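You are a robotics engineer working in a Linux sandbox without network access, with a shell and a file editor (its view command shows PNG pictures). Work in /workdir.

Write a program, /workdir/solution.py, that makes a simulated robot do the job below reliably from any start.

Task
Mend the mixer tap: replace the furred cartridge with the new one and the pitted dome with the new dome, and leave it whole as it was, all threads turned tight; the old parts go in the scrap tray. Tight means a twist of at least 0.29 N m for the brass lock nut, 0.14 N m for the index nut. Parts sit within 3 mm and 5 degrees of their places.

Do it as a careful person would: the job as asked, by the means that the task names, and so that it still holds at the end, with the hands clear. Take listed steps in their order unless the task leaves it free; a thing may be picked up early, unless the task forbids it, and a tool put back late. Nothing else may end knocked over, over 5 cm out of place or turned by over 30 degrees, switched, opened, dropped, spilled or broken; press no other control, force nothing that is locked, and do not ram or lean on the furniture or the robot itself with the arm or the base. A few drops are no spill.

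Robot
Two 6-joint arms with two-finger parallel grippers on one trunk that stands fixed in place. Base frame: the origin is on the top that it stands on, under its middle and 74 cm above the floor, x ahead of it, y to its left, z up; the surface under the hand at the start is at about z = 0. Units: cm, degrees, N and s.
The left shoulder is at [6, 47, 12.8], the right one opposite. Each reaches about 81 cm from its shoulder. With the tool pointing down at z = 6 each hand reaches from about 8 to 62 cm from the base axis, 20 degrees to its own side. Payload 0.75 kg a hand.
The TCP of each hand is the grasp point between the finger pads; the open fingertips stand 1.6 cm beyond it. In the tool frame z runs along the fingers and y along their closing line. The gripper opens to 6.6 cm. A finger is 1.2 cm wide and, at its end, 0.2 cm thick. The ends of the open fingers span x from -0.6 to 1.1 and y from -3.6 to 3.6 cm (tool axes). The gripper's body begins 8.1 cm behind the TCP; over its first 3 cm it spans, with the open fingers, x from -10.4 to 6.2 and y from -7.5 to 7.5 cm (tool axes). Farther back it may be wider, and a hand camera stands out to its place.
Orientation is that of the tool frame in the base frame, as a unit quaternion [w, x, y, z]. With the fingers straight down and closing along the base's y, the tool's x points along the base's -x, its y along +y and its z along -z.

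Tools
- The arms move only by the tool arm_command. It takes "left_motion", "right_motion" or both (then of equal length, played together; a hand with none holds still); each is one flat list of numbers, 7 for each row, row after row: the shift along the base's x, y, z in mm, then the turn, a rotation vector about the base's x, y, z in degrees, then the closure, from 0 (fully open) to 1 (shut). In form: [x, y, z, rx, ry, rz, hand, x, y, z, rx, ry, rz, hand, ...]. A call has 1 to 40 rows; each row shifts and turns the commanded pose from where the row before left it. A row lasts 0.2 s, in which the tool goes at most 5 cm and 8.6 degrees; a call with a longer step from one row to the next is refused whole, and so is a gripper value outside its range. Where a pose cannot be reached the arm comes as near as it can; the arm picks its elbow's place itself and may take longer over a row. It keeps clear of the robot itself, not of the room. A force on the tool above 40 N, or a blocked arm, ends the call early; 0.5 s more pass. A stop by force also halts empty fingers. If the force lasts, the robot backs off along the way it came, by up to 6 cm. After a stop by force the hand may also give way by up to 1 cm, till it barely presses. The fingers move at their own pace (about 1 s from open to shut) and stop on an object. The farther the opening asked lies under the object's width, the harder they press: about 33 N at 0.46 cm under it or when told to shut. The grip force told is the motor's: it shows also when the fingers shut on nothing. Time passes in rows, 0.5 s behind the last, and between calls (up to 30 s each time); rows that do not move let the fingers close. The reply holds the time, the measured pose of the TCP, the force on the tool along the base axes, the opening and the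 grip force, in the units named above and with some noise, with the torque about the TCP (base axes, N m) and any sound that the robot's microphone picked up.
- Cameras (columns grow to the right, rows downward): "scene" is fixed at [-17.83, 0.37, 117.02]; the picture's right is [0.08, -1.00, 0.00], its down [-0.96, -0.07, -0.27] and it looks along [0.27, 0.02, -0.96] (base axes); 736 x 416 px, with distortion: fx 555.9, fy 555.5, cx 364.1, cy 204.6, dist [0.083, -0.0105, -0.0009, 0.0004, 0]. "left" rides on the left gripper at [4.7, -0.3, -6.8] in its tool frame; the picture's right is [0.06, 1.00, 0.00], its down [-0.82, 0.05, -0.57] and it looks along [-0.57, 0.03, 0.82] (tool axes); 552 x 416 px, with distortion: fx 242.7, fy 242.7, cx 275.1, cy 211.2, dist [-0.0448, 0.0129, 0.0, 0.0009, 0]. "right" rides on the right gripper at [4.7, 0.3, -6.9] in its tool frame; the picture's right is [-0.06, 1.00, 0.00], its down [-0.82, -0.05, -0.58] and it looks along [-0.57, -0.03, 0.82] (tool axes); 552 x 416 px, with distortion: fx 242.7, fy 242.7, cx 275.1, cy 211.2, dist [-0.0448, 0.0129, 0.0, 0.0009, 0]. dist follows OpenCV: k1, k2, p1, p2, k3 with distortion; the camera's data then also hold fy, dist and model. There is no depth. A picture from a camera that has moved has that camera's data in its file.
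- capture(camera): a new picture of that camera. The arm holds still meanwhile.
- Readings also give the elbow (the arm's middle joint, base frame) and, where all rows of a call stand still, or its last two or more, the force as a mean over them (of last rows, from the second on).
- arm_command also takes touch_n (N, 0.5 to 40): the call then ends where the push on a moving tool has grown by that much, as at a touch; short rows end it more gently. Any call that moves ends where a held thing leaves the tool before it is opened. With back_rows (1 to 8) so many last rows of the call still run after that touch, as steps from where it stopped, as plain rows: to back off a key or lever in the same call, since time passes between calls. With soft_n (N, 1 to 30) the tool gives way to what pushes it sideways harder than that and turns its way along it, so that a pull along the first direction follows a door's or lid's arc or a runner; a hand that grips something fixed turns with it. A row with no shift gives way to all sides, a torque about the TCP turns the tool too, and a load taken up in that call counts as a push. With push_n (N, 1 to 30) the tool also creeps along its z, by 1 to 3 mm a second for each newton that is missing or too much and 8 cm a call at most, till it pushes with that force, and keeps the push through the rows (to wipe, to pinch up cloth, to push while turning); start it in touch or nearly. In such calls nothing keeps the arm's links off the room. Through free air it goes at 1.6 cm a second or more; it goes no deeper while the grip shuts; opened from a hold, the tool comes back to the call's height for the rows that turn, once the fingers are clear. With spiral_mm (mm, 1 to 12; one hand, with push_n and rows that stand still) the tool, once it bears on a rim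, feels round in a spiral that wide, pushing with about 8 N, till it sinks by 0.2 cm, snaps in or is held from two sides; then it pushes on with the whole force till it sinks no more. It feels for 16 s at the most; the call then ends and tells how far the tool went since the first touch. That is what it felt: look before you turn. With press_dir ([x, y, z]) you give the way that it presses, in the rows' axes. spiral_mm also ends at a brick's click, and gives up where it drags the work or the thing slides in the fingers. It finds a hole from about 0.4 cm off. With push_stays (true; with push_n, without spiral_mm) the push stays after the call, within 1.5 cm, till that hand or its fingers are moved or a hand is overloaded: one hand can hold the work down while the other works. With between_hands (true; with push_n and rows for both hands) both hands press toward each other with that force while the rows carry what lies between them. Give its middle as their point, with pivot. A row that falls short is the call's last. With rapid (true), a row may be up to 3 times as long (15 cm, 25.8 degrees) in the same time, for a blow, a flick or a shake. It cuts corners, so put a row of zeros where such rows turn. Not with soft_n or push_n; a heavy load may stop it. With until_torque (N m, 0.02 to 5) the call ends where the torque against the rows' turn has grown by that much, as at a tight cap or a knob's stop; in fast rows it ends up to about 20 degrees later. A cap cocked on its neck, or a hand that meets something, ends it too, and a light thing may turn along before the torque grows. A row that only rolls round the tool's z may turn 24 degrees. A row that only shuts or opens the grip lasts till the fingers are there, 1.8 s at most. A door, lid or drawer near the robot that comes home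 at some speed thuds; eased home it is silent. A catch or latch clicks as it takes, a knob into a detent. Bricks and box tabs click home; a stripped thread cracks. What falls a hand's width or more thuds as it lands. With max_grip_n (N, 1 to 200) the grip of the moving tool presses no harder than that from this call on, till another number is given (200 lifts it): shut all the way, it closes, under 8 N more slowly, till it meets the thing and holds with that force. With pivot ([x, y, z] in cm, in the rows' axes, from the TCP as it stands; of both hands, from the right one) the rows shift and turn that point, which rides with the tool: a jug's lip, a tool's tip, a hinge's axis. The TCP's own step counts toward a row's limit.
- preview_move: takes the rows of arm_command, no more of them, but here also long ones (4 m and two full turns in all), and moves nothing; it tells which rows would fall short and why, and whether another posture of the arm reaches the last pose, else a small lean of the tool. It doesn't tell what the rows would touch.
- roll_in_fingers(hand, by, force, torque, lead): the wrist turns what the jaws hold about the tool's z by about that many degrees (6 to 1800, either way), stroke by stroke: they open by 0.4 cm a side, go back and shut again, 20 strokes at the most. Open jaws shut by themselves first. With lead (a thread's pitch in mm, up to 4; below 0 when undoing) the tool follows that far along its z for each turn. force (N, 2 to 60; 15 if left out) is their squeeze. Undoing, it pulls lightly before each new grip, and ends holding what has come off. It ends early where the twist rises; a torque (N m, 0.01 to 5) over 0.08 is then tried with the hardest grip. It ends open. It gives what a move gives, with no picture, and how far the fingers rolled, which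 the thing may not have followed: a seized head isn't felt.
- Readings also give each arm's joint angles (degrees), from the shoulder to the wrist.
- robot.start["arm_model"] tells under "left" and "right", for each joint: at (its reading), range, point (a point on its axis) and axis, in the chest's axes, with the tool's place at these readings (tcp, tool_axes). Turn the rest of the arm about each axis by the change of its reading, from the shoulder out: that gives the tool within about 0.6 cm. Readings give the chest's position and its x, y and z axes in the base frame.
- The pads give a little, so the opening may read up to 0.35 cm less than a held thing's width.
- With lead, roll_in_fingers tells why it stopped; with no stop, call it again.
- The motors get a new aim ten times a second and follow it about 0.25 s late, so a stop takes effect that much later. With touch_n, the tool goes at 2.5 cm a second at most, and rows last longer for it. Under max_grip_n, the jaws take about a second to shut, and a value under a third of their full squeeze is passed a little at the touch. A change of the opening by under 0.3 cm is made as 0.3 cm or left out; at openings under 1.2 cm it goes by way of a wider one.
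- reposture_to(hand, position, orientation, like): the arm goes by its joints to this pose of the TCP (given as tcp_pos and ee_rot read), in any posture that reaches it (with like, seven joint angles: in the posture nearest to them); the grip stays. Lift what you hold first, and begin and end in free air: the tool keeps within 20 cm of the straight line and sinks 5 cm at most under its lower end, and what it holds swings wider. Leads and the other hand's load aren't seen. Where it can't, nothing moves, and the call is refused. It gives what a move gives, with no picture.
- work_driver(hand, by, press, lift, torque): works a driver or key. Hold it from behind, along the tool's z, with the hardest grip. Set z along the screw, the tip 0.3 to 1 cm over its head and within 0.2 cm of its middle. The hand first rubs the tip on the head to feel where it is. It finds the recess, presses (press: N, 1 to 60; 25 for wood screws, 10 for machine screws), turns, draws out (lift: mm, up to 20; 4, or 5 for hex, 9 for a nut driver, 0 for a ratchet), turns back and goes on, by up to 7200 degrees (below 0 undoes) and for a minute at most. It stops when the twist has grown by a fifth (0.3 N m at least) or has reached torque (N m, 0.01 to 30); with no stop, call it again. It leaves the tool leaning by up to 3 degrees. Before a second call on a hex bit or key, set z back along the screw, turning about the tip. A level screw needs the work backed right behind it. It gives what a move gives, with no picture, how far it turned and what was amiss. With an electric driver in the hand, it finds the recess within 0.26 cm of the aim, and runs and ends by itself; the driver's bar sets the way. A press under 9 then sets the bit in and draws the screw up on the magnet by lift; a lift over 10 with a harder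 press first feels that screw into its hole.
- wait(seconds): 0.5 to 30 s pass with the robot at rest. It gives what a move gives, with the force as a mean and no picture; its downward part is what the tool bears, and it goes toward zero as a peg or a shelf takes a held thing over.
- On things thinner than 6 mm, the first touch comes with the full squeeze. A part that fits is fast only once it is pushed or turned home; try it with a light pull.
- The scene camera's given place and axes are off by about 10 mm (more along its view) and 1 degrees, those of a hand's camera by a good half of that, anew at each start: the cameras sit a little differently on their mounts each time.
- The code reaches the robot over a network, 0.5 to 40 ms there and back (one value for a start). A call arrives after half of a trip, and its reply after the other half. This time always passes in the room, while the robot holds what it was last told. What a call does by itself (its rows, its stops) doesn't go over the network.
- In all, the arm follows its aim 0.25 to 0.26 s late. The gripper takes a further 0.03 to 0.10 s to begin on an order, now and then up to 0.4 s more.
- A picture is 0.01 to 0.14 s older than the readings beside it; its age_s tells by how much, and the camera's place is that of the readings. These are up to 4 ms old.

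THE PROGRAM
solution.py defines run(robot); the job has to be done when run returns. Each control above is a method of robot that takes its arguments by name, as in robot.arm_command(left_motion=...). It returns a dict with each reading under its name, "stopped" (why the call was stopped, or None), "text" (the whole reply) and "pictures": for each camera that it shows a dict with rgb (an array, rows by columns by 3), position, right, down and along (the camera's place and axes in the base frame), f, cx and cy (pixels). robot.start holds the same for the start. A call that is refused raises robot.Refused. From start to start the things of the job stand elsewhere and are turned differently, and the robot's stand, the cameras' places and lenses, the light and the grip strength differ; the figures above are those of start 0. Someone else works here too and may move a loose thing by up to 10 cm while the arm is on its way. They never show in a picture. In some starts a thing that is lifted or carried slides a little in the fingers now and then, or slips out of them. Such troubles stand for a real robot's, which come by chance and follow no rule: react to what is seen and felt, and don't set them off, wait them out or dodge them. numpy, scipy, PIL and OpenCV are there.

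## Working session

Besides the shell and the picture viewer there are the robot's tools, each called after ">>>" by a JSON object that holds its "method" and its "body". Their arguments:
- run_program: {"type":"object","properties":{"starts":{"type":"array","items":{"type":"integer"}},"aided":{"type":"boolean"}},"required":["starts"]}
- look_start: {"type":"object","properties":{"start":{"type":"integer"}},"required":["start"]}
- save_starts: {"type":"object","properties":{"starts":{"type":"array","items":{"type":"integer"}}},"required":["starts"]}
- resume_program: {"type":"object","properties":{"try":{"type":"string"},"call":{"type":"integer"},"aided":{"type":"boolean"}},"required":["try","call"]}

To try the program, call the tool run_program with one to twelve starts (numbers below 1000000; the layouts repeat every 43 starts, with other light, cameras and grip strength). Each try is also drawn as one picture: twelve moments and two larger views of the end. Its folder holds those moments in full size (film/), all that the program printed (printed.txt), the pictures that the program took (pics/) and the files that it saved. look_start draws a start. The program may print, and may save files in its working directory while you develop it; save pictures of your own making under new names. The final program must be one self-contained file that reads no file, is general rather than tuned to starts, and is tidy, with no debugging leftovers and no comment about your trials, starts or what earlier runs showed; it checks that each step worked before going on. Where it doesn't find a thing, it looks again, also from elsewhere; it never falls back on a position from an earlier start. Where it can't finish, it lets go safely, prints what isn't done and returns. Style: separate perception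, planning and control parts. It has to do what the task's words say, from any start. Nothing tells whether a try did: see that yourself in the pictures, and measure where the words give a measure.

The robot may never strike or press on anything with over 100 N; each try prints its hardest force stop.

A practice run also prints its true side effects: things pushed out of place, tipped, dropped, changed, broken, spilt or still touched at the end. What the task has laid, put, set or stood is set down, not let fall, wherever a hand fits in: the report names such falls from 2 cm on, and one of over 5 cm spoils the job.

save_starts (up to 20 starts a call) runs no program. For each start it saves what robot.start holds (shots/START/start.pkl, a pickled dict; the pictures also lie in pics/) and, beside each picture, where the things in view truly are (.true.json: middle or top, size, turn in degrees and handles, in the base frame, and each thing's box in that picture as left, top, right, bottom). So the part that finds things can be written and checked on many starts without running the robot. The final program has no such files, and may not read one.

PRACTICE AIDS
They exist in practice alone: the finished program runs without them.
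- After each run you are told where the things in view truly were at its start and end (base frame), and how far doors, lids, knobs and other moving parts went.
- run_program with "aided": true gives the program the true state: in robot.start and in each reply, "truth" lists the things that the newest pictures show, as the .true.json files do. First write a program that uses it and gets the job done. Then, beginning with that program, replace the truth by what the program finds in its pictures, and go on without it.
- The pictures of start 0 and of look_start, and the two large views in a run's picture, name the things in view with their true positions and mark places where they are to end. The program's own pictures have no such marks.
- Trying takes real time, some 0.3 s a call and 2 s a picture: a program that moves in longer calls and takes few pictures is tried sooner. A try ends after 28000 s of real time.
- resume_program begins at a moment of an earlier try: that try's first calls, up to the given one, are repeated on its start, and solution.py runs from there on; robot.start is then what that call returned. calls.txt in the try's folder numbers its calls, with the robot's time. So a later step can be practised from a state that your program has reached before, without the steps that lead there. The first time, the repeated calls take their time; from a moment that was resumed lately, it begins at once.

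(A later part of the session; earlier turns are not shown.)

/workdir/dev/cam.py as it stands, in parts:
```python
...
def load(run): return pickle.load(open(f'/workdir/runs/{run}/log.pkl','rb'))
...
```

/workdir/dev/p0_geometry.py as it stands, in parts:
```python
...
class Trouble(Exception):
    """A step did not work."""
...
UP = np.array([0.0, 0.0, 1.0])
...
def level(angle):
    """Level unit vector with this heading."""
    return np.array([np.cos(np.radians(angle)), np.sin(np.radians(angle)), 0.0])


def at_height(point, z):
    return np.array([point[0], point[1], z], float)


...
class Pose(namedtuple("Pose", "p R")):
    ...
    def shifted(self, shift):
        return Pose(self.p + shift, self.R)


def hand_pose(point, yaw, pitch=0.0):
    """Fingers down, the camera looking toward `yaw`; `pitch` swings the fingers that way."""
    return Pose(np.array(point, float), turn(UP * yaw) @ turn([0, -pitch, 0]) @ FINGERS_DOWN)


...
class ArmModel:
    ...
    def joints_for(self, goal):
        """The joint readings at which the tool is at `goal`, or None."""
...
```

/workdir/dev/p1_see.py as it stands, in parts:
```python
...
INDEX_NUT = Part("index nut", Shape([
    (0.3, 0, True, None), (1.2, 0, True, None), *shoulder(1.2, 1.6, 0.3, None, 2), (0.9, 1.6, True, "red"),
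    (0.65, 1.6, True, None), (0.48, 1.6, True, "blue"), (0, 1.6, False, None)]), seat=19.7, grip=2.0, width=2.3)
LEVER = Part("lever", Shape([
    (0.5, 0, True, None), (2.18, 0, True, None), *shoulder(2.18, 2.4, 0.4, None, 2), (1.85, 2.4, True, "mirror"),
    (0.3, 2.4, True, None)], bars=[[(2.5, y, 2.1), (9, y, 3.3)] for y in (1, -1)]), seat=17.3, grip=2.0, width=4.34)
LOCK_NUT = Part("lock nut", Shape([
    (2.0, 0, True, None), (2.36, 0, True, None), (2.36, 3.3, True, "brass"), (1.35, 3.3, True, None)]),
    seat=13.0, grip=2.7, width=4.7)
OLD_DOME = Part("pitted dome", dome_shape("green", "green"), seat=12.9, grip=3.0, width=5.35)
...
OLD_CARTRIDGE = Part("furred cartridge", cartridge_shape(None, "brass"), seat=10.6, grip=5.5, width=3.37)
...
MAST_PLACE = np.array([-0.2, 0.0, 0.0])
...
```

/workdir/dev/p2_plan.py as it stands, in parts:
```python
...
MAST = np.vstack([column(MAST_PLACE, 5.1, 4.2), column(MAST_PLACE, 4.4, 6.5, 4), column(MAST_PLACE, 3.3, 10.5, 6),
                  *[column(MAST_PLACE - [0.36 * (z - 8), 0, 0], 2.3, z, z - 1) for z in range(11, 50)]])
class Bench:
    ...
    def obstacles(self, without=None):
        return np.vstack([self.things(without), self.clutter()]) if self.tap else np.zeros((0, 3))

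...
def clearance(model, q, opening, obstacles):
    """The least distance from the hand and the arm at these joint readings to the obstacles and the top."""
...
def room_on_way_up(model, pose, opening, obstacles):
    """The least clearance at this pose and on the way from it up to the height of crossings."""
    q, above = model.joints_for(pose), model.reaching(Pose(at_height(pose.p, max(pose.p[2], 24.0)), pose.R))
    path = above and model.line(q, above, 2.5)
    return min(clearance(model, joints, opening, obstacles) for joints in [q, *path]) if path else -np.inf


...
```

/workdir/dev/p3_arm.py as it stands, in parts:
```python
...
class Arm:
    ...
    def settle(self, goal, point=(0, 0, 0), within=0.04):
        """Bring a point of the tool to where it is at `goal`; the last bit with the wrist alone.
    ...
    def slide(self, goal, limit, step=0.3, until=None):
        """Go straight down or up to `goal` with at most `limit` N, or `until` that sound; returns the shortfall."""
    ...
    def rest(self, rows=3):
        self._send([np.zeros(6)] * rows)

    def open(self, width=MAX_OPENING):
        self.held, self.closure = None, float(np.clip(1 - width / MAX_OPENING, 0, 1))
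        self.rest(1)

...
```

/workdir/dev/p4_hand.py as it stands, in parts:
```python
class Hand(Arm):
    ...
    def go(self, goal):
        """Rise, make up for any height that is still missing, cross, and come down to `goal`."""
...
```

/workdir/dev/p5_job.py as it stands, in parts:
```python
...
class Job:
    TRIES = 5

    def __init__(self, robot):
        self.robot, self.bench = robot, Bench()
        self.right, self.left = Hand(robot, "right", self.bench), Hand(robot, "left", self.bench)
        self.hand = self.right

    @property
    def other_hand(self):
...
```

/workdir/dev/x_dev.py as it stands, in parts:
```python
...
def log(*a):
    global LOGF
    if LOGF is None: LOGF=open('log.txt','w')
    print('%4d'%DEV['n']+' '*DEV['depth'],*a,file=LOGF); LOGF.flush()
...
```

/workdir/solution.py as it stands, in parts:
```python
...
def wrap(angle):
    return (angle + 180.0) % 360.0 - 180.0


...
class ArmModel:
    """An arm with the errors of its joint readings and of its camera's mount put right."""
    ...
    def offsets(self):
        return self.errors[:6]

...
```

```bash
cd /workdir/dev && cat > x_mast.py <<'E'

def knock(job):
    h=job.hand; part=h.part; b=job.bench; start=int(os.getcwd().split('start')[-1])
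    want,ang={442:(LEVER,-75),434:(LEVER,-40),445:(INDEX_NUT,-70),441:(INDEX_NUT,-25),428:(LOCK_NUT,-80),439:(LOCK_NUT,-35),422:(OLD_DOME,-60),438:(OLD_CARTRIDGE,-60)}[start]
    if part is not want or DEV.get('gap'): return
    DEV['gap']=1
    spot=MAST_PLACE+level(ang)*(5.35+part.shape.radius)
    for z,t in itertools.product(np.arange(0.5,14,0.5),(0,180,25,-25,155,-155)):
        goal=hand_pose(at_height(spot,z+part.grip),ang+t); q=h.model.joints_for(goal)
        if part is LEVER and (goal@h.hold).R[:,0]@level(ang)<0: continue
        if q is not None and abs(q[5])<170 and room_on_way_up(h.model,goal,part.width+1.0,b.obstacles())>0.6 and clearance(h.model,q-h.model.offsets,part.width+1,MAST)>0.5: break
    h.go(goal.shifted(UP*10)); h.settle(goal.shifted(UP*10),within=0.1); h.slide(goal,4.0,0.7); log('MASTDROP',part.name,h.foot); h.open(min(6.6,part.width+1.0)); h.rest(8); raise Trouble('test drop')
E
./mk.sh p0_geometry.py p1_see.py p2_plan.py p3_arm.py p4_hand.py p5_job.py x_dev.py x_mast.py
```

```text
(no output)
```

>>> {"method": "run_program", "body": {"starts": [442,434,445,441,428,439,422,438], "aided": true}}

```text
start 442: the program ran to its end; ended at 1351 s after 1200 calls; force stops 0; side effects: none; picture: runs/078_start442/film.png
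truly, at the start (base frame, cm): new cartridge middle [19.9, -21.7, 5.0], turned -28.0 degrees; new dome middle [41.1, -22.1, 2.2], turned 114.0 degrees; tap lever middle [27.3, -2.0, 19.0], turned -150.0 degrees; index nut middle [29.0, -5.0, 20.5], turned -150.0 degrees; pitted dome middle [29.0, -5.0, 15.1], turned -150.0 degrees; mixer scrap top [24.1, -38.1, 0.4], turned -68.0 degrees; scrap tray middle [24.1, -38.1, 1.3], turned -68.0 degrees; large float middle [10.0, -29.0, 1.3], turned -79.0 degrees
truly, at the end (base frame, cm): new dome middle [29.0, -5.0, 15.1], turned 143.0 degrees; tap lever middle [27.4, -2.0, 19.0], turned -151.0 degrees; index nut middle [29.0, -5.0, 20.5], turned -88.0 degrees; furred cartridge middle [25.9, -34.0, 5.4], turned 180.0 degrees; pitted dome middle [22.8, -41.0, 2.6], turned -150.0 degrees; mixer scrap top [24.2, -38.1, 0.4], turned -68.0 degrees; scrap tray middle [24.2, -38.1, 1.3], turned -68.0 degrees; large float middle [10.0, -29.0, 1.3], turned -79.0 degrees
Test drop; trying again.
The lock nut is tightened to about 0.54 N m.
The index nut is tightened to about 0.24 N m.
The tap is mended.

start 434: the program ran to its end; ended at 629 s after 432 calls; force stops 0; side effects: none; picture: runs/078_start434/film.png
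truly, at the start (base frame, cm): new cartridge middle [51.4, -23.1, 5.0], turned -119.0 degrees; new dome middle [10.9, -18.7, 2.2], turned -50.0 degrees; tap lever middle [27.3, -2.0, 19.0], turned -150.0 degrees; index nut middle [29.0, -5.0, 20.5], turned -150.0 degrees; pitted dome middle [29.0, -5.0, 15.1], turned -150.0 degrees; mixer scrap top [24.8, -37.7, 0.4], turned -87.0 degrees; tap leaflet middle [41.5, 27.5, 13.3], turned -83.0 degrees; scrap tray middle [24.8, -37.7, 1.3], turned -87.0 degrees; large float middle [10.0, -29.0, 1.3], turned -79.0 degrees
truly, at the end (base frame, cm): new cartridge middle [51.4, -23.1, 5.0], turned -119.0 degrees; new dome middle [10.9, -18.7, 2.2], turned -50.0 degrees; tap lever middle [5.3, -8.8, 1.7], turned -3.0 degrees; index nut middle [14.3, -6.9, 0.8], turned -59.0 degrees; furred cartridge middle [29.0, -5.0, 15.6], turned -150.0 degrees; pitted dome middle [29.0, -5.0, 15.1], turned -150.0 degrees; mixer scrap top [24.8, -37.7, 0.4], turned -87.0 degrees; tap leaflet middle [41.5, 27.5, 13.3], turned -83.0 degrees; scrap tray middle [24.8, -37.7, 1.3], turned -87.0 degrees; large float middle [10.0, -29.0, 1.3], turned -79.0 degrees
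Test drop; trying again.
Something is in the way of the fingers at the lever; trying again.
Something is in the way of the fingers at the lever; trying again.
The hand doesn't come to its place; trying again.
Stopped: something is in the way of the fingers at the lever. Not done: taking off the lever, scrapping the pitted dome, taking off the lock nut, scrapping the furred cartridge, fitting the new cartridge, tightening the lock nut, fitting the new dome, fitting the lever, tightening the index nut, checking the scrap tray.

start 445: the program ran to its end; ended at 1429 s after 854 calls; force stops 0; side effects: none; picture: runs/078_start445/film.png
truly, at the start (base frame, cm): new cartridge middle [45.6, -14.6, 5.0], turned 138.0 degrees; new dome middle [54.7, -16.0, 2.2], turned -122.0 degrees; tap lever middle [27.3, -2.0, 19.0], turned -150.0 degrees; index nut middle [29.0, -5.0, 20.5], turned -150.0 degrees; pitted dome middle [29.0, -5.0, 15.1], turned -150.0 degrees; mixer scrap top [27.2, -37.7, 0.4], turned -83.0 degrees; scrap tray middle [27.2, -37.7, 1.3], turned -83.0 degrees; large float middle [10.0, -29.0, 1.3], turned -79.0 degrees
truly, at the end (base frame, cm): new cartridge middle [45.6, -14.6, 5.0], turned 138.0 degrees; new dome middle [54.7, -16.0, 2.2], turned -122.0 degrees; tap lever middle [27.3, -2.0, 19.0], turned -150.0 degrees; pitted dome middle [29.0, -5.0, 15.1], turned -150.0 degrees; mixer scrap top [27.2, -37.7, 0.4], turned -83.0 degrees; scrap tray middle [27.2, -37.7, 1.3], turned -83.0 degrees; large float middle [10.0, -29.0, 1.3], turned -79.0 degrees
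Test drop; trying again.
The index nut is not to be seen; trying again.
The fingers can't get at the index nut; trying again.
The fingers can't get at the index nut; trying again.
Stopped: the index nut is not to be seen. Not done: taking off the index nut, taking off the lever, scrapping the pitted dome, taking off the lock nut, scrapping the furred cartridge, fitting the new cartridge, tightening the lock nut, fitting the new dome, fitting the lever, tightening the index nut, checking the scrap tray.

start 441: the program ran to its end; ended at 600 s after 403 calls; force stops 0; side effects: none; picture: runs/078_start441/film.png
truly, at the start (base frame, cm): new cartridge middle [24.5, -13.9, 5.0], turned -88.0 degrees; new dome middle [48.4, -16.6, 2.2], turned 46.0 degrees; tap lever middle [22.3, 3.0, 19.0], turned -150.0 degrees; index nut middle [24.0, 0.0, 20.5], turned -150.0 degrees; pitted dome middle [24.0, 0.0, 15.1], turned -150.0 degrees; mixer scrap top [20.8, -31.0, 0.4], turned -119.0 degrees; scrap tray middle [20.8, -31.0, 1.3], turned -119.0 degrees; tap leaflet middle [54.7, 30.1, 13.3], turned -71.0 degrees; large float middle [5.0, -24.0, 1.3], turned -79.0 degrees
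truly, at the end (base frame, cm): new cartridge middle [24.5, -13.9, 5.0], turned -88.0 degrees; new dome middle [48.4, -16.6, 2.2], turned 46.0 degrees; tap lever middle [22.3, 3.0, 19.0], turned -150.0 degrees; index nut middle [9.9, -11.7, 0.8], turned 134.0 degrees; pitted dome middle [24.0, 0.0, 15.1], turned -150.0 degrees; mixer scrap top [20.8, -31.0, 0.4], turned -119.0 degrees; tap leaflet middle [54.7, 30.1, 13.3], turned -71.0 degrees; scrap tray middle [20.8, -31.0, 1.3], turned -119.0 degrees; easing oil cap middle [66.0, -58.0, 15.2], turned -103.0 degrees
Test drop; trying again.
Something is in the way of the fingers at the index nut; trying again.
The hand came too near the mast; trying again.
The hand came too near the mast; trying again.
Stopped: the hand came too near the mast. Not done: taking off the index nut, taking off the lever, scrapping the pitted dome, taking off the lock nut, scrapping the furred cartridge, fitting the new cartridge, tightening the lock nut, fitting the new dome, fitting the lever, tightening the index nut, checking the scrap tray.

start 428: the program ran to its end; ended at 1515 s after 1294 calls; force stops 0; side effects: none; picture: runs/078_start428/film.png
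truly, at the start (base frame, cm): new cartridge middle [21.8, -14.9, 5.0], turned -109.0 degrees; new dome middle [47.3, -13.8, 2.2], turned -57.0 degrees; tap lever middle [22.3, 3.0, 19.0], turned -150.0 degrees; index nut middle [24.0, 0.0, 20.5], turned -150.0 degrees; pitted dome middle [24.0, 0.0, 15.1], turned -150.0 degrees; mixer scrap top [21.5, -28.2, 0.4], turned -114.0 degrees; tap leaflet middle [40.6, 40.4, 13.3], turned -94.0 degrees; scrap tray middle [21.5, -28.2, 1.3], turned -114.0 degrees; large float middle [5.0, -24.0, 1.3], turned -79.0 degrees
truly, at the end (base frame, cm): new dome middle [24.1, 0.0, 15.1], turned -27.0 degrees; tap lever middle [22.3, 3.0, 19.0], turned -151.0 degrees; index nut middle [24.0, 0.0, 20.5], turned -97.0 degrees; furred cartridge middle [20.0, -24.1, 5.4], turned -149.0 degrees; pitted dome middle [22.6, -31.1, 2.6], turned 164.0 degrees; tap leaflet middle [40.6, 40.4, 13.3], turned -94.0 degrees; scrap tray middle [21.5, -28.2, 1.3], turned -114.0 degrees; easing oil cap middle [66.0, -58.0, 15.2], turned -103.0 degrees
Test drop; trying again.
The part left the fingers; trying again.
The lock nut is tightened to about 0.53 N m.
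The index nut is tightened to about 0.29 N m.
The tap is mended.

start 439: the program ran to its end; ended at 1425 s after 1183 calls; force stops 0; side effects: none; picture: runs/078_start439/film.png
truly, at the start (base frame, cm): new cartridge middle [31.4, -18.4, 5.0], turned 125.0 degrees; new dome middle [49.3, -12.5, 2.2], turned -105.0 degrees; tap lever middle [32.3, -2.0, 19.0], turned -150.0 degrees; index nut middle [34.0, -5.0, 20.5], turned -150.0 degrees; pitted dome middle [34.0, -5.0, 15.1], turned -150.0 degrees; mixer scrap top [37.1, -37.9, 0.4], turned -97.0 degrees; large float middle [15.0, -29.0, 1.3], turned -79.0 degrees; scrap tray middle [37.1, -37.9, 1.3], turned -97.0 degrees
truly, at the end (base frame, cm): new dome middle [34.0, -5.0, 15.1], turned -30.0 degrees; tap lever middle [32.4, -2.0, 19.0], turned -152.0 degrees; index nut middle [34.0, -5.0, 20.5], turned -81.0 degrees; furred cartridge middle [34.3, -34.4, 5.4], turned -167.0 degrees; pitted dome middle [39.0, -40.4, 2.6], turned -165.0 degrees; mixer scrap top [37.2, -37.9, 0.4], turned -97.0 degrees; scrap tray middle [37.2, -37.9, 1.3], turned -97.0 degrees; large float middle [15.0, -29.0, 1.3], turned -79.0 degrees
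Test drop; trying again.
The lock nut is tightened to about 0.49 N m.
The index nut is tightened to about 0.26 N m.
The tap is mended.

start 422: the program ran to its end; ended at 1512 s after 1262 calls; force stops 0; side effects: none; picture: runs/078_start422/film.png
truly, at the start (base frame, cm): new cartridge middle [43.5, -6.0, 5.0], turned -169.0 degrees; new dome middle [30.3, -14.8, 2.2], turned 140.0 degrees; tap lever middle [22.3, 3.0, 19.0], turned -150.0 degrees; index nut middle [24.0, 0.0, 20.5], turned -150.0 degrees; pitted dome middle [24.0, 0.0, 15.1], turned -150.0 degrees; mixer scrap top [24.8, -31.8, 0.4], turned -78.0 degrees; tap leaflet middle [42.6, 42.7, 13.3], turned -79.0 degrees; scrap tray middle [24.8, -31.8, 1.3], turned -78.0 degrees; large float middle [5.0, -24.0, 1.3], turned -79.0 degrees
truly, at the end (base frame, cm): new cartridge middle [24.0, -0.1, 15.6], turned -139.0 degrees; new dome middle [24.0, 0.0, 15.1], turned 125.0 degrees; tap lever middle [22.3, 3.0, 19.0], turned -150.0 degrees; index nut middle [24.0, 0.0, 20.5], turned -65.0 degrees; furred cartridge middle [27.3, -27.9, 5.4], turned -165.0 degrees; pitted dome middle [23.4, -33.8, 2.6], turned 160.0 degrees; mixer scrap top [24.8, -31.8, 0.4], turned -78.0 degrees; tap leaflet middle [42.6, 42.7, 13.3], turned -79.0 degrees; scrap tray middle [24.8, -31.8, 1.3], turned -78.0 degrees; easing oil cap middle [66.0, -58.0, 15.2], turned -103.0 degrees
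Test drop; trying again.
The lock nut is not where it was; trying again.
The lock nut is tightened to about 0.58 N m.
The index nut is tightened to about 0.23 N m.
The tap is mended.

start 438: the program ran to its end; ended at 1538 s after 1302 calls; force stops 0; side effects: none; picture: runs/078_start438/film.png
truly, at the start (base frame, cm): new cartridge middle [27.8, -16.5, 5.0], turned 59.0 degrees; new dome middle [16.4, -16.8, 2.2], turned -107.0 degrees; tap lever middle [22.3, -2.0, 19.0], turned -150.0 degrees; index nut middle [24.0, -5.0, 20.5], turned -150.0 degrees; pitted dome middle [24.0, -5.0, 15.1], turned -150.0 degrees; mixer scrap top [32.2, -35.4, 0.4], turned -73.0 degrees; tap leaflet middle [48.2, 34.5, 13.3], turned -86.0 degrees; scrap tray middle [32.2, -35.4, 1.3], turned -73.0 degrees; large float middle [5.0, -29.0, 1.3], turned -79.0 degrees
truly, at the end (base frame, cm): new dome middle [24.0, -5.0, 15.1], turned 111.0 degrees; tap lever middle [22.2, -2.1, 19.0], turned -149.0 degrees; index nut middle [24.0, -5.0, 20.5], turned -63.0 degrees; furred cartridge middle [28.4, -33.0, 5.4], turned -87.0 degrees; pitted dome middle [35.1, -36.4, 2.6], turned 121.0 degrees; mixer scrap top [32.2, -35.4, 0.4], turned -73.0 degrees; tap leaflet middle [48.2, 34.5, 13.3], turned -86.0 degrees; scrap tray middle [32.2, -35.4, 1.3], turned -73.0 degrees; easing oil cap middle [66.0, -63.0, 15.2], turned -103.0 degrees
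Test drop; trying again.
The lock nut is tightened to about 0.57 N m.
The index nut is tightened to about 0.24 N m.
The tap is mended.
```

```bash
cd /workdir/dev && ./mk.sh p0_geometry.py p1_see.py p2_plan.py p3_arm.py p4_hand.py p5_job.py
```

```text
(no output)
```

```bash
cd /workdir/runs; for s in 441 434; do echo ==== $s; sed -n '/MASTDROP/,$p' 078_start$s/log.txt | grep -E "MASTDROP|TEXT|TROUBLE|find_fallen|plan_pick|fallen_grasp|end_grasp|> grip|USE|> set_down|> park" | cut -c1-200 | head -42; done; echo ==== 445;  sed -n '/MASTDROP/,$p' 078_start445/log.txt | grep -E "MASTDROP|TEXT|TROUBLE|find_fallen.*OK|plan_pick|fallen_grasp|end_grasp|> grip" | cut -c1-190 | head -20
```

```text
==== 441
 224  MASTDROP index nut [ 5.76 -2.74  6.64]
 249      find_fallen [34, 35] [ 4.21 -4.38  0.  ] [ 4.37 -4.26 -0.23]/-0 s0.60 all ['0.60', '0.29', '0.36'] mid [ 4.37 -4.26  0.57] [([4.2, -4.3, 0.8], 0)] 1s OK
 249   plan_pick right index nut [ 4.37 -4.26 -0.23]/-0 -> [ 4.37 -4.26  1.77]/y-225/t30 room 0.4
 249   plan_pick left index nut [ 4.37 -4.26 -0.23]/-0 -> [ 4.37 -4.26  1.77]/y-45/t0 room -0.6
 249   plan_pick right index nut [ 4.37 -4.26 -0.23]/-0 -> [ 4.37 -4.26  1.77]/y-225/t30 room 0.4
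 249   > grip index nut [ 4.37 -4.26 -0.23]/-0 [ 4.37 -4.26  1.77]/y-225/t30
 261    TEXT arm_command ["right hand out of reach, approached as far as the arm can: row 1 (row 1: the arm would meet the robot's body; short by 0.9 cm and 0.0 degrees)"]
 261    !! TROUBLE in grip something is in the way of the fingers at the index nut p [ 4.44 -4.28  5.34] w 3.95
 285      find_fallen [40, 41] [ 4.46 -4.24  0.  ] [ 4.33 -4.27 -0.24]/0 s0.60 all ['0.60', '0.29', '0.38'] mid [ 4.33 -4.27  0.56] [([4.2, -4.3, 0.8], 0)] 1s OK
 285   plan_pick right index nut [ 4.33 -4.27 -0.24]/0 -> [ 4.33 -4.27  1.76]/y-225/t30 room 0.4
 285   plan_pick left index nut [ 4.33 -4.27 -0.24]/0 -> [ 4.33 -4.27  1.76]/y-45/t0 room -0.7
 285   plan_pick right index nut [ 4.33 -4.27 -0.24]/0 -> [ 4.33 -4.27  1.76]/y-225/t30 room 0.4
 285   > grip index nut [ 4.33 -4.27 -0.24]/0 [ 4.33 -4.27  1.76]/y-225/t30
 289    TEXT arm_command ["right hand out of reach, approached as far as the arm can: row 14 (row 14: the arm would meet the robot's body; short by 1.1 cm and 1.0 degrees)"]
 290    !! TROUBLE in grip the hand came too near the mast p [ 4.93 -5.27  5.57] w 3.95
 319      find_fallen [45, 46, 47] [ 4.2  -5.14  0.  ] [ 4.3  -4.26 -0.27]/0 s0.52 all ['0.52', '0.29', '0.36'] mid [ 4.3  -4.26  0.53] [([4.2, -4.3, 0.8], 0)] 1s OK
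 319   plan_pick right index nut [ 4.3  -4.26 -0.27]/0 -> [ 4.3  -4.26  1.73]/y-225/t30 room 0.4
 319   plan_pick left index nut [ 4.3  -4.26 -0.27]/0 -> [ 4.3  -4.26  1.73]/y-45/t0 room -0.7
 319   plan_pick right index nut [ 4.3  -4.26 -0.27]/0 -> [ 4.3  -4.26  1.73]/y-225/t30 room 0.4
 319   > grip index nut [ 4.3  -4.26 -0.27]/0 [ 4.3  -4.26  1.73]/y-225/t30
 323    TEXT arm_command ["right hand out of reach, approached as far as the arm can: row 14 (row 14: the arm would meet the robot's body; short by 0.7 cm and 0.0 degrees)"]
 324    !! TROUBLE in grip the hand came too near the mast p [ 4.96 -5.21  5.48] w 3.95
 354      find_fallen [51, 52, 53] [ 4.2  -5.14  0.  ] [ 4.24 -4.29 -0.28]/-0 s0.53 all ['0.53', '0.30', '0.37'] mid [ 4.24 -4.29  0.52] [([4.2, -4.3, 0.8], 0)] 1s OK
 354   plan_pick right index nut [ 4.24 -4.29 -0.28]/-0 -> [ 4.24 -4.29  1.72]/y-225/t30 room 0.4
 354   plan_pick left index nut [ 4.24 -4.29 -0.28]/-0 -> [ 4.24 -4.29  1.72]/y-45/t0 room -0.6
 354   plan_pick right index nut [ 4.24 -4.29 -0.28]/-0 -> [ 4.24 -4.29  1.72]/y-225/t30 room 0.4
 354   > grip index nut [ 4.24 -4.29 -0.28]/-0 [ 4.24 -4.29  1.72]/y-225/t30
 371   TEXT arm_command ["right hand out of reach, approached as far as the arm can: row 3 (row 3: the arm would meet the robot's body; short by 0.6 cm and 0.0 degrees)"]
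 372   !! TROUBLE in pick the hand came too near the mast p [ 5.66 -4.63  2.22] w 2.28
 372  > park
 378   > set_down [ 10. -12.   0.]/-30
==== 434
 240  MASTDROP lever [ 5.52 -4.83  5.65]
 271      find_fallen [31, 32, 33] [ 5.29 -8.27  0.  ] [ 5.24 -5.34  0.01]/-93 s0.50 all ['0.50', '0.26', '0.18', '0.19'] mid [ 5.24 -5.34  1.21] [([5.3, -8.8, 1.7], 0)] 11s OK
 271   plan_pick right lever [ 5.24 -5.34  0.01]/-93 -> [ 5.24 -5.34  2.01]/y-248/t30 room 0.7
 271   plan_pick left lever [ 5.24 -5.34  0.01]/-93 -> [ 5.24 -5.34  2.01]/y-118/t40 room -1.4
 271   plan_pick right lever [ 5.24 -5.34  0.01]/-93 -> [ 5.24 -5.34  2.01]/y-248/t30 room 0.7
 271   > grip lever [ 5.24 -5.34  0.01]/-93 [ 5.24 -5.34  2.01]/y-248/t30
 280    TEXT arm_command ["right hand out of reach, approached as far as the arm can: row 2 (row 2: the arm would meet the robot's body; short by 0.3 cm and 0.0 degrees)"]
 280    !! TROUBLE in grip something is in the way of the fingers at the lever p [ 5.17 -5.35  5.51] w 6.04
 307      find_fallen [38, 39, 40] [ 5.27 -8.4   0.  ] [ 5.22 -5.36  0.05]/-92 s0.49 all ['0.49', '0.25', '0.18', '0.18'] mid [ 5.22 -5.36  1.25] [([5.3, -8.8, 1.7], 0)] 12s OK
 307   plan_pick right lever [ 5.22 -5.36  0.05]/-92 -> [ 5.22 -5.36  2.05]/y-247/t30 room 0.7
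 307   plan_pick left lever [ 5.22 -5.36  0.05]/-92 -> [ 5.22 -5.36  2.05]/y-117/t40 room -1.4
 307   plan_pick right lever [ 5.22 -5.36  0.05]/-92 -> [ 5.22 -5.36  2.05]/y-247/t30 room 0.7
 307   > grip lever [ 5.22 -5.36  0.05]/-92 [ 5.22 -5.36  2.05]/y-247/t30
 315    TEXT arm_command ["right hand out of reach, approached as far as the arm can: row 2 (row 2: the arm would meet the robot's body; short by 0.3 cm and 0.0 degrees)"]
 315    !! TROUBLE in grip something is in the way of the fingers at the lever p [ 5.08 -5.34  5.59] w 6.0
 342      find_fallen [45, 46, 47] [ 5.28 -8.33  0.  ] [ 5.21 -5.31 -0.06]/-92 s0.49 all ['0.49', '0.25', '0.17', '0.18'] mid [ 5.21 -5.31  1.14] [([5.3, -8.8, 1.7], 0)] 11s OK
 342   plan_pick right lever [ 5.21 -5.31 -0.06]/-92 -> [ 5.21 -5.31  1.94]/y-247/t30 room 0.7
 342   plan_pick left lever [ 5.21 -5.31 -0.06]/-92 -> [ 5.21 -5.31  1.94]/y-117/t30 room -1.5
 342   plan_pick right lever [ 5.21 -5.31 -0.06]/-92 -> [ 5.21 -5.31  1.94]/y-247/t30 room 0.7
 342   > grip lever [ 5.21 -5.31 -0.06]/-92 [ 5.21 -5.31  1.94]/y-247/t30
 369    !! TROUBLE in grip the hand doesn't come to its place p [ 4.62 -5.38  5.6 ] w 6.0
 403      find_fallen [52, 53, 54] [ 5.28 -8.33  0.  ] [ 5.22 -5.35 -0.04]/-92 s0.49 all ['0.49', '0.26', '0.18', '0.20'] mid [ 5.22 -5.35  1.16] [([5.3, -8.8, 1.7], 0)] 11s OK
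 403   plan_pick right lever [ 5.22 -5.35 -0.04]/-92 -> [ 5.22 -5.35  1.96]/y-247/t30 room 0.7
 403   plan_pick left lever [ 5.22 -5.35 -0.04]/-92 -> [ 5.22 -5.35  1.96]/y-92/t20 room -1.6
 403   plan_pick right lever [ 5.22 -5.35 -0.04]/-92 -> [ 5.22 -5.35  1.96]/y-247/t30 room 0.7
 403   > grip lever [ 5.22 -5.35 -0.04]/-92 [ 5.22 -5.35  1.96]/y-247/t30
 422    TEXT arm_command ["right hand out of reach, approached as far as the arm can: row 1 (row 1: the arm would meet the robot's body; short by 0.3 cm and 0.0 degrees)"]
 422    !! TROUBLE in grip something is in the way of the fingers at the lever p [ 5.36 -5.31  5.45] w 6.0
==== 445
 213  MASTDROP index nut [ 2.04 -6.12  5.98]
 292      find_fallen [40, 41] [ 0.95 -5.83  0.  ] [ 0.98 -5.86 -0.14]/0 s0.38 all ['0.38', '0.25', '0.34'] mid [ 0.98 -5.86  0.66] [([0.9, -5.7, 0.8], 0)] 1s OK
 419     !! TROUBLE in locate the index nut is not to be seen p [ 2.09  7.96 12.32] w 6.6
 502      find_fallen [88, 89] [ 0.96 -5.87  0.  ] [ 1.02 -6.06 -0.1 ]/-0 s0.32 all ['0.32', '0.22', '0.35'] mid [ 1.02 -6.06  0.7 ] [([0.9, -5.7, 0.8], 0)] 1s OK
 502   plan_pick right index nut [ 1.02 -6.06 -0.1 ]/-0 -> [ 1.02 -6.06  1.9 ]/y90/t30 room -0.2
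 502   plan_pick left index nut [ 1.02 -6.06 -0.1 ]/-0 -> [ 1.02 -6.06  1.9 ]/y-180/t30 room -1.1
 502   plan_pick right index nut [ 1.02 -6.06 -0.1 ]/-0 -> [ 1.02 -6.06  1.9 ]/y90/t30 room -0.2
 502   !! TROUBLE in pick the fingers can't get at the index nut p [ 7.73 -3.87 12.48] w 4.48
 562      find_fallen [103, 104] [ 0.91 -6.64  0.  ] [ 1.   -5.85 -0.23]/-0 s0.34 all ['0.34', '0.22', '0.37'] mid [ 1.   -5.85  0.57] [([0.9, -5.7, 0.8], 0)] 1s OK
 583      find_fallen [107, 108] [ 0.97 -5.85  0.  ] [ 1.01 -5.98 -0.08]/-0 s0.34 all ['0.34', '0.20', '0.41'] mid [ 1.01 -5.98  0.72] [([0.9, -5.7, 0.8], 0)] 1s OK
 583   plan_pick right index nut [ 1.01 -5.98 -0.08]/-0 -> [ 1.01 -5.98  1.92]/y90/t30 room -0.3
 583   plan_pick left index nut [ 1.01 -5.98 -0.08]/-0 -> [ 1.01 -5.98  1.92]/y-180/t30 room -1.1
 583   plan_pick right index nut [ 1.01 -5.98 -0.08]/-0 -> [ 1.01 -5.98  1.92]/y90/t30 room -0.3
 583   !! TROUBLE in pick the fingers can't get at the index nut p [ 7.81 -3.53 12.36] w 4.48
 653      find_fallen [123, 124] [ 1.01 -6.69  0.  ] [ 0.99 -5.83 -0.19]/0 s0.35 all ['0.35', '0.20', '0.40'] mid [ 0.99 -5.83  0.61] [([0.9, -5.7, 0.8], 0)] 1s OK
 671      find_fallen [127, 128] [ 0.98 -5.89  0.  ] [ 0.97 -5.89 -0.12]/0 s0.39 all ['0.39', '0.28', '0.43'] mid [ 0.97 -5.89  0.68] [([0.9, -5.7, 0.8], 0)] 1s OK
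 671   plan_pick right index nut [ 0.97 -5.89 -0.12]/0 -> [ 0.97 -5.89  1.88]/y-75/t30 room -0.2
 671   plan_pick left index nut [ 0.97 -5.89 -0.12]/0 -> [ 0.97 -5.89  1.88]/y-180/t20 room -1.2
 671   plan_pick right index nut [ 0.97 -5.89 -0.12]/0 -> [ 0.97 -5.89  1.88]/y-75/t30 room -0.2
 671   !! TROUBLE in pick the fingers can't get at the index nut p [ 7.86 -3.73 12.43] w 5.68
```

```bash
cd /workdir/dev; cat > an_mast.py <<'E'
import pickle,sys,numpy as np
sys.path.insert(0,'/workdir')
from solution import *
for s,part,p,hd in ((441,INDEX_NUT,[4.33,-4.27,-0.24],0),(434,LEVER,[5.22,-5.35,0],-92),(445,INDEX_NUT,[1,-5.87,-0.15],0)):
    m=pickle.load(open(f'/workdir/runs/078_start{s}/meta.pkl','rb'))
    model=ArmModel(m['start'],'right'); model.errors=m['errors']; print(s,model.offsets.round(1))
    for op in (part.opening,part.width+0.9):
      res=[]
      yaws=np.arange(0,360,15) if part is not LEVER else hd+np.array([0,25,-25,155,-155,180,45,-45,135,-135])
      for yaw in yaws:
        for pitch in (0,10,-10,20,-20,30,-30,40,-40,50):
            pose=hand_pose(np.array(p)+UP*part.grip,yaw,pitch); qs=[model.joints_for(pose.shifted(UP*z)) for z in (0,2,3.5,5,7,10)]
            if any(q is None for q in qs) or abs(qs[0][5])>165: continue
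            a=[clearance(model,q,op,MAST) for q in qs]; b=[clearance(model,q-model.offsets,op,MAST) for q in qs]
            res.append((min(min(a),min(b)),int(wrap(yaw)),pitch,a[0],min(a),min(b)))
      res.sort(reverse=True)
      print(' op',op); [print('   ',np.round(r,2)) for r in res[:4]]; print('   by grasp room',np.round(max(res,key=lambda r:r[3]),2))
E
python3 an_mast.py
```

```text
441 [ 0.1 -0.4  0.1  0.9 -1.1  3.8]
 op 4.0
    [  0.27 135.    30.     0.43   0.27   0.33]
    [4.00e-02 1.35e+02 4.00e+01 2.60e-01 2.40e-01 4.00e-02]
    [-3.0e-02 -4.5e+01 -3.0e+01 -0.0e+00 -0.0e+00 -3.0e-02]
    [-7.0e-02  1.2e+02  3.0e+01 -7.0e-02 -7.0e-02  2.0e-02]
   by grasp room [  0.27 135.    30.     0.43   0.27   0.33]
 op 3.1999999999999997
    [4.00e-02 1.35e+02 4.00e+01 7.00e-02 7.00e-02 4.00e-02]
    [3.00e-02 1.35e+02 3.00e+01 2.80e-01 3.00e-02 2.20e-01]
    [-7.00e-02  1.35e+02  5.00e+01 -7.00e-02 -7.00e-02 -1.00e-02]
    [-8.0e-02 -4.5e+01 -3.0e+01 -8.0e-02 -8.0e-02 -3.0e-02]
   by grasp room [3.00e-02 1.35e+02 3.00e+01 2.80e-01 3.00e-02 2.20e-01]
434 [-0.1  0.1  0.4 -0.8  0.9 -1.2]
 op 6.04
    [  1.17 133.    50.     1.5    1.5    1.17]
    [  1.14 133.    30.     1.77   1.76   1.14]
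    [  1.13 133.    40.     1.6    1.6    1.13]
    [  0.82 -47.   -40.     1.3    1.3    0.82]
   by grasp room [  1.14 133.    30.     1.77   1.76   1.14]
 op 5.24
    [  1.05 133.    50.     1.36   1.36   1.05]
    [  1.02 133.    30.     1.65   1.64   1.02]
    [  1.   133.    40.     1.46   1.46   1.  ]
    [  0.75 -47.   -40.     1.12   1.12   0.75]
   by grasp room [  1.02 133.    30.     1.65   1.64   1.02]
445 [ 1.1 -0.1 -0.  -0.5 -1.6 -0.9]
 op 4.0
    [ -0.18 -75.   -30.    -0.18  -0.18   0.17]
    [ -0.32 -90.   -30.    -0.32  -0.32  -0.16]
    [-3.2e-01  9.0e+01  3.0e+01 -3.2e-01 -3.2e-01 -3.0e-02]
    [ -0.36 120.    50.    -0.36  -0.36  -0.15]
   by grasp room [ -0.18 -75.   -30.    -0.18  -0.18   0.17]
 op 3.1999999999999997
    [-2.1e-01 -7.5e+01 -3.0e+01 -2.1e-01 -2.1e-01 -2.0e-02]
    [-3.2e-01  9.0e+01  3.0e+01 -3.2e-01 -3.2e-01  1.0e-02]
    [ -0.36 120.    50.    -0.36  -0.36  -0.2 ]
    [-4.0e-01  1.2e+02  3.0e+01 -4.0e-01 -4.0e-01  5.0e-02]
   by grasp room [-2.1e-01 -7.5e+01 -3.0e+01 -2.1e-01 -2.1e-01 -2.0e-02]
```

```bash
cd /workdir/dev && sed -i 's/^    TRIES = 5$/    TRIES = 7/' p5_job.py && ./mk.sh p0_geometry.py p1_see.py p2_plan.py p3_arm.py p4_hand.py p5_job.py; cd ..; awk 'length>120' solution.py; diff solution_v3.py solution.py; cp solution.py solution_v4.py; grep -n -E "open\(\"|pickle|truth|import os" solution.py
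```

```text
24a25,28
> class Barred(Stopped):
>     """The robot ended a move that came too near its own mast."""
> 
> 
1374a1379,1380
>         if stopped and "robot's body" in reply["text"]:
>             raise Barred("the hand came too near the mast")
1447c1453,1457
<         self.travel(path)
---
>         try:
>             self.travel(path)
>         except Barred:  # step away from the mast, or the next move would be barred as well
>             self.press(level(heading(self.pose.p - MAST_PLACE)) * 1.5)
>             raise
1970c1980
<     TRIES = 5
---
>     TRIES = 7
```

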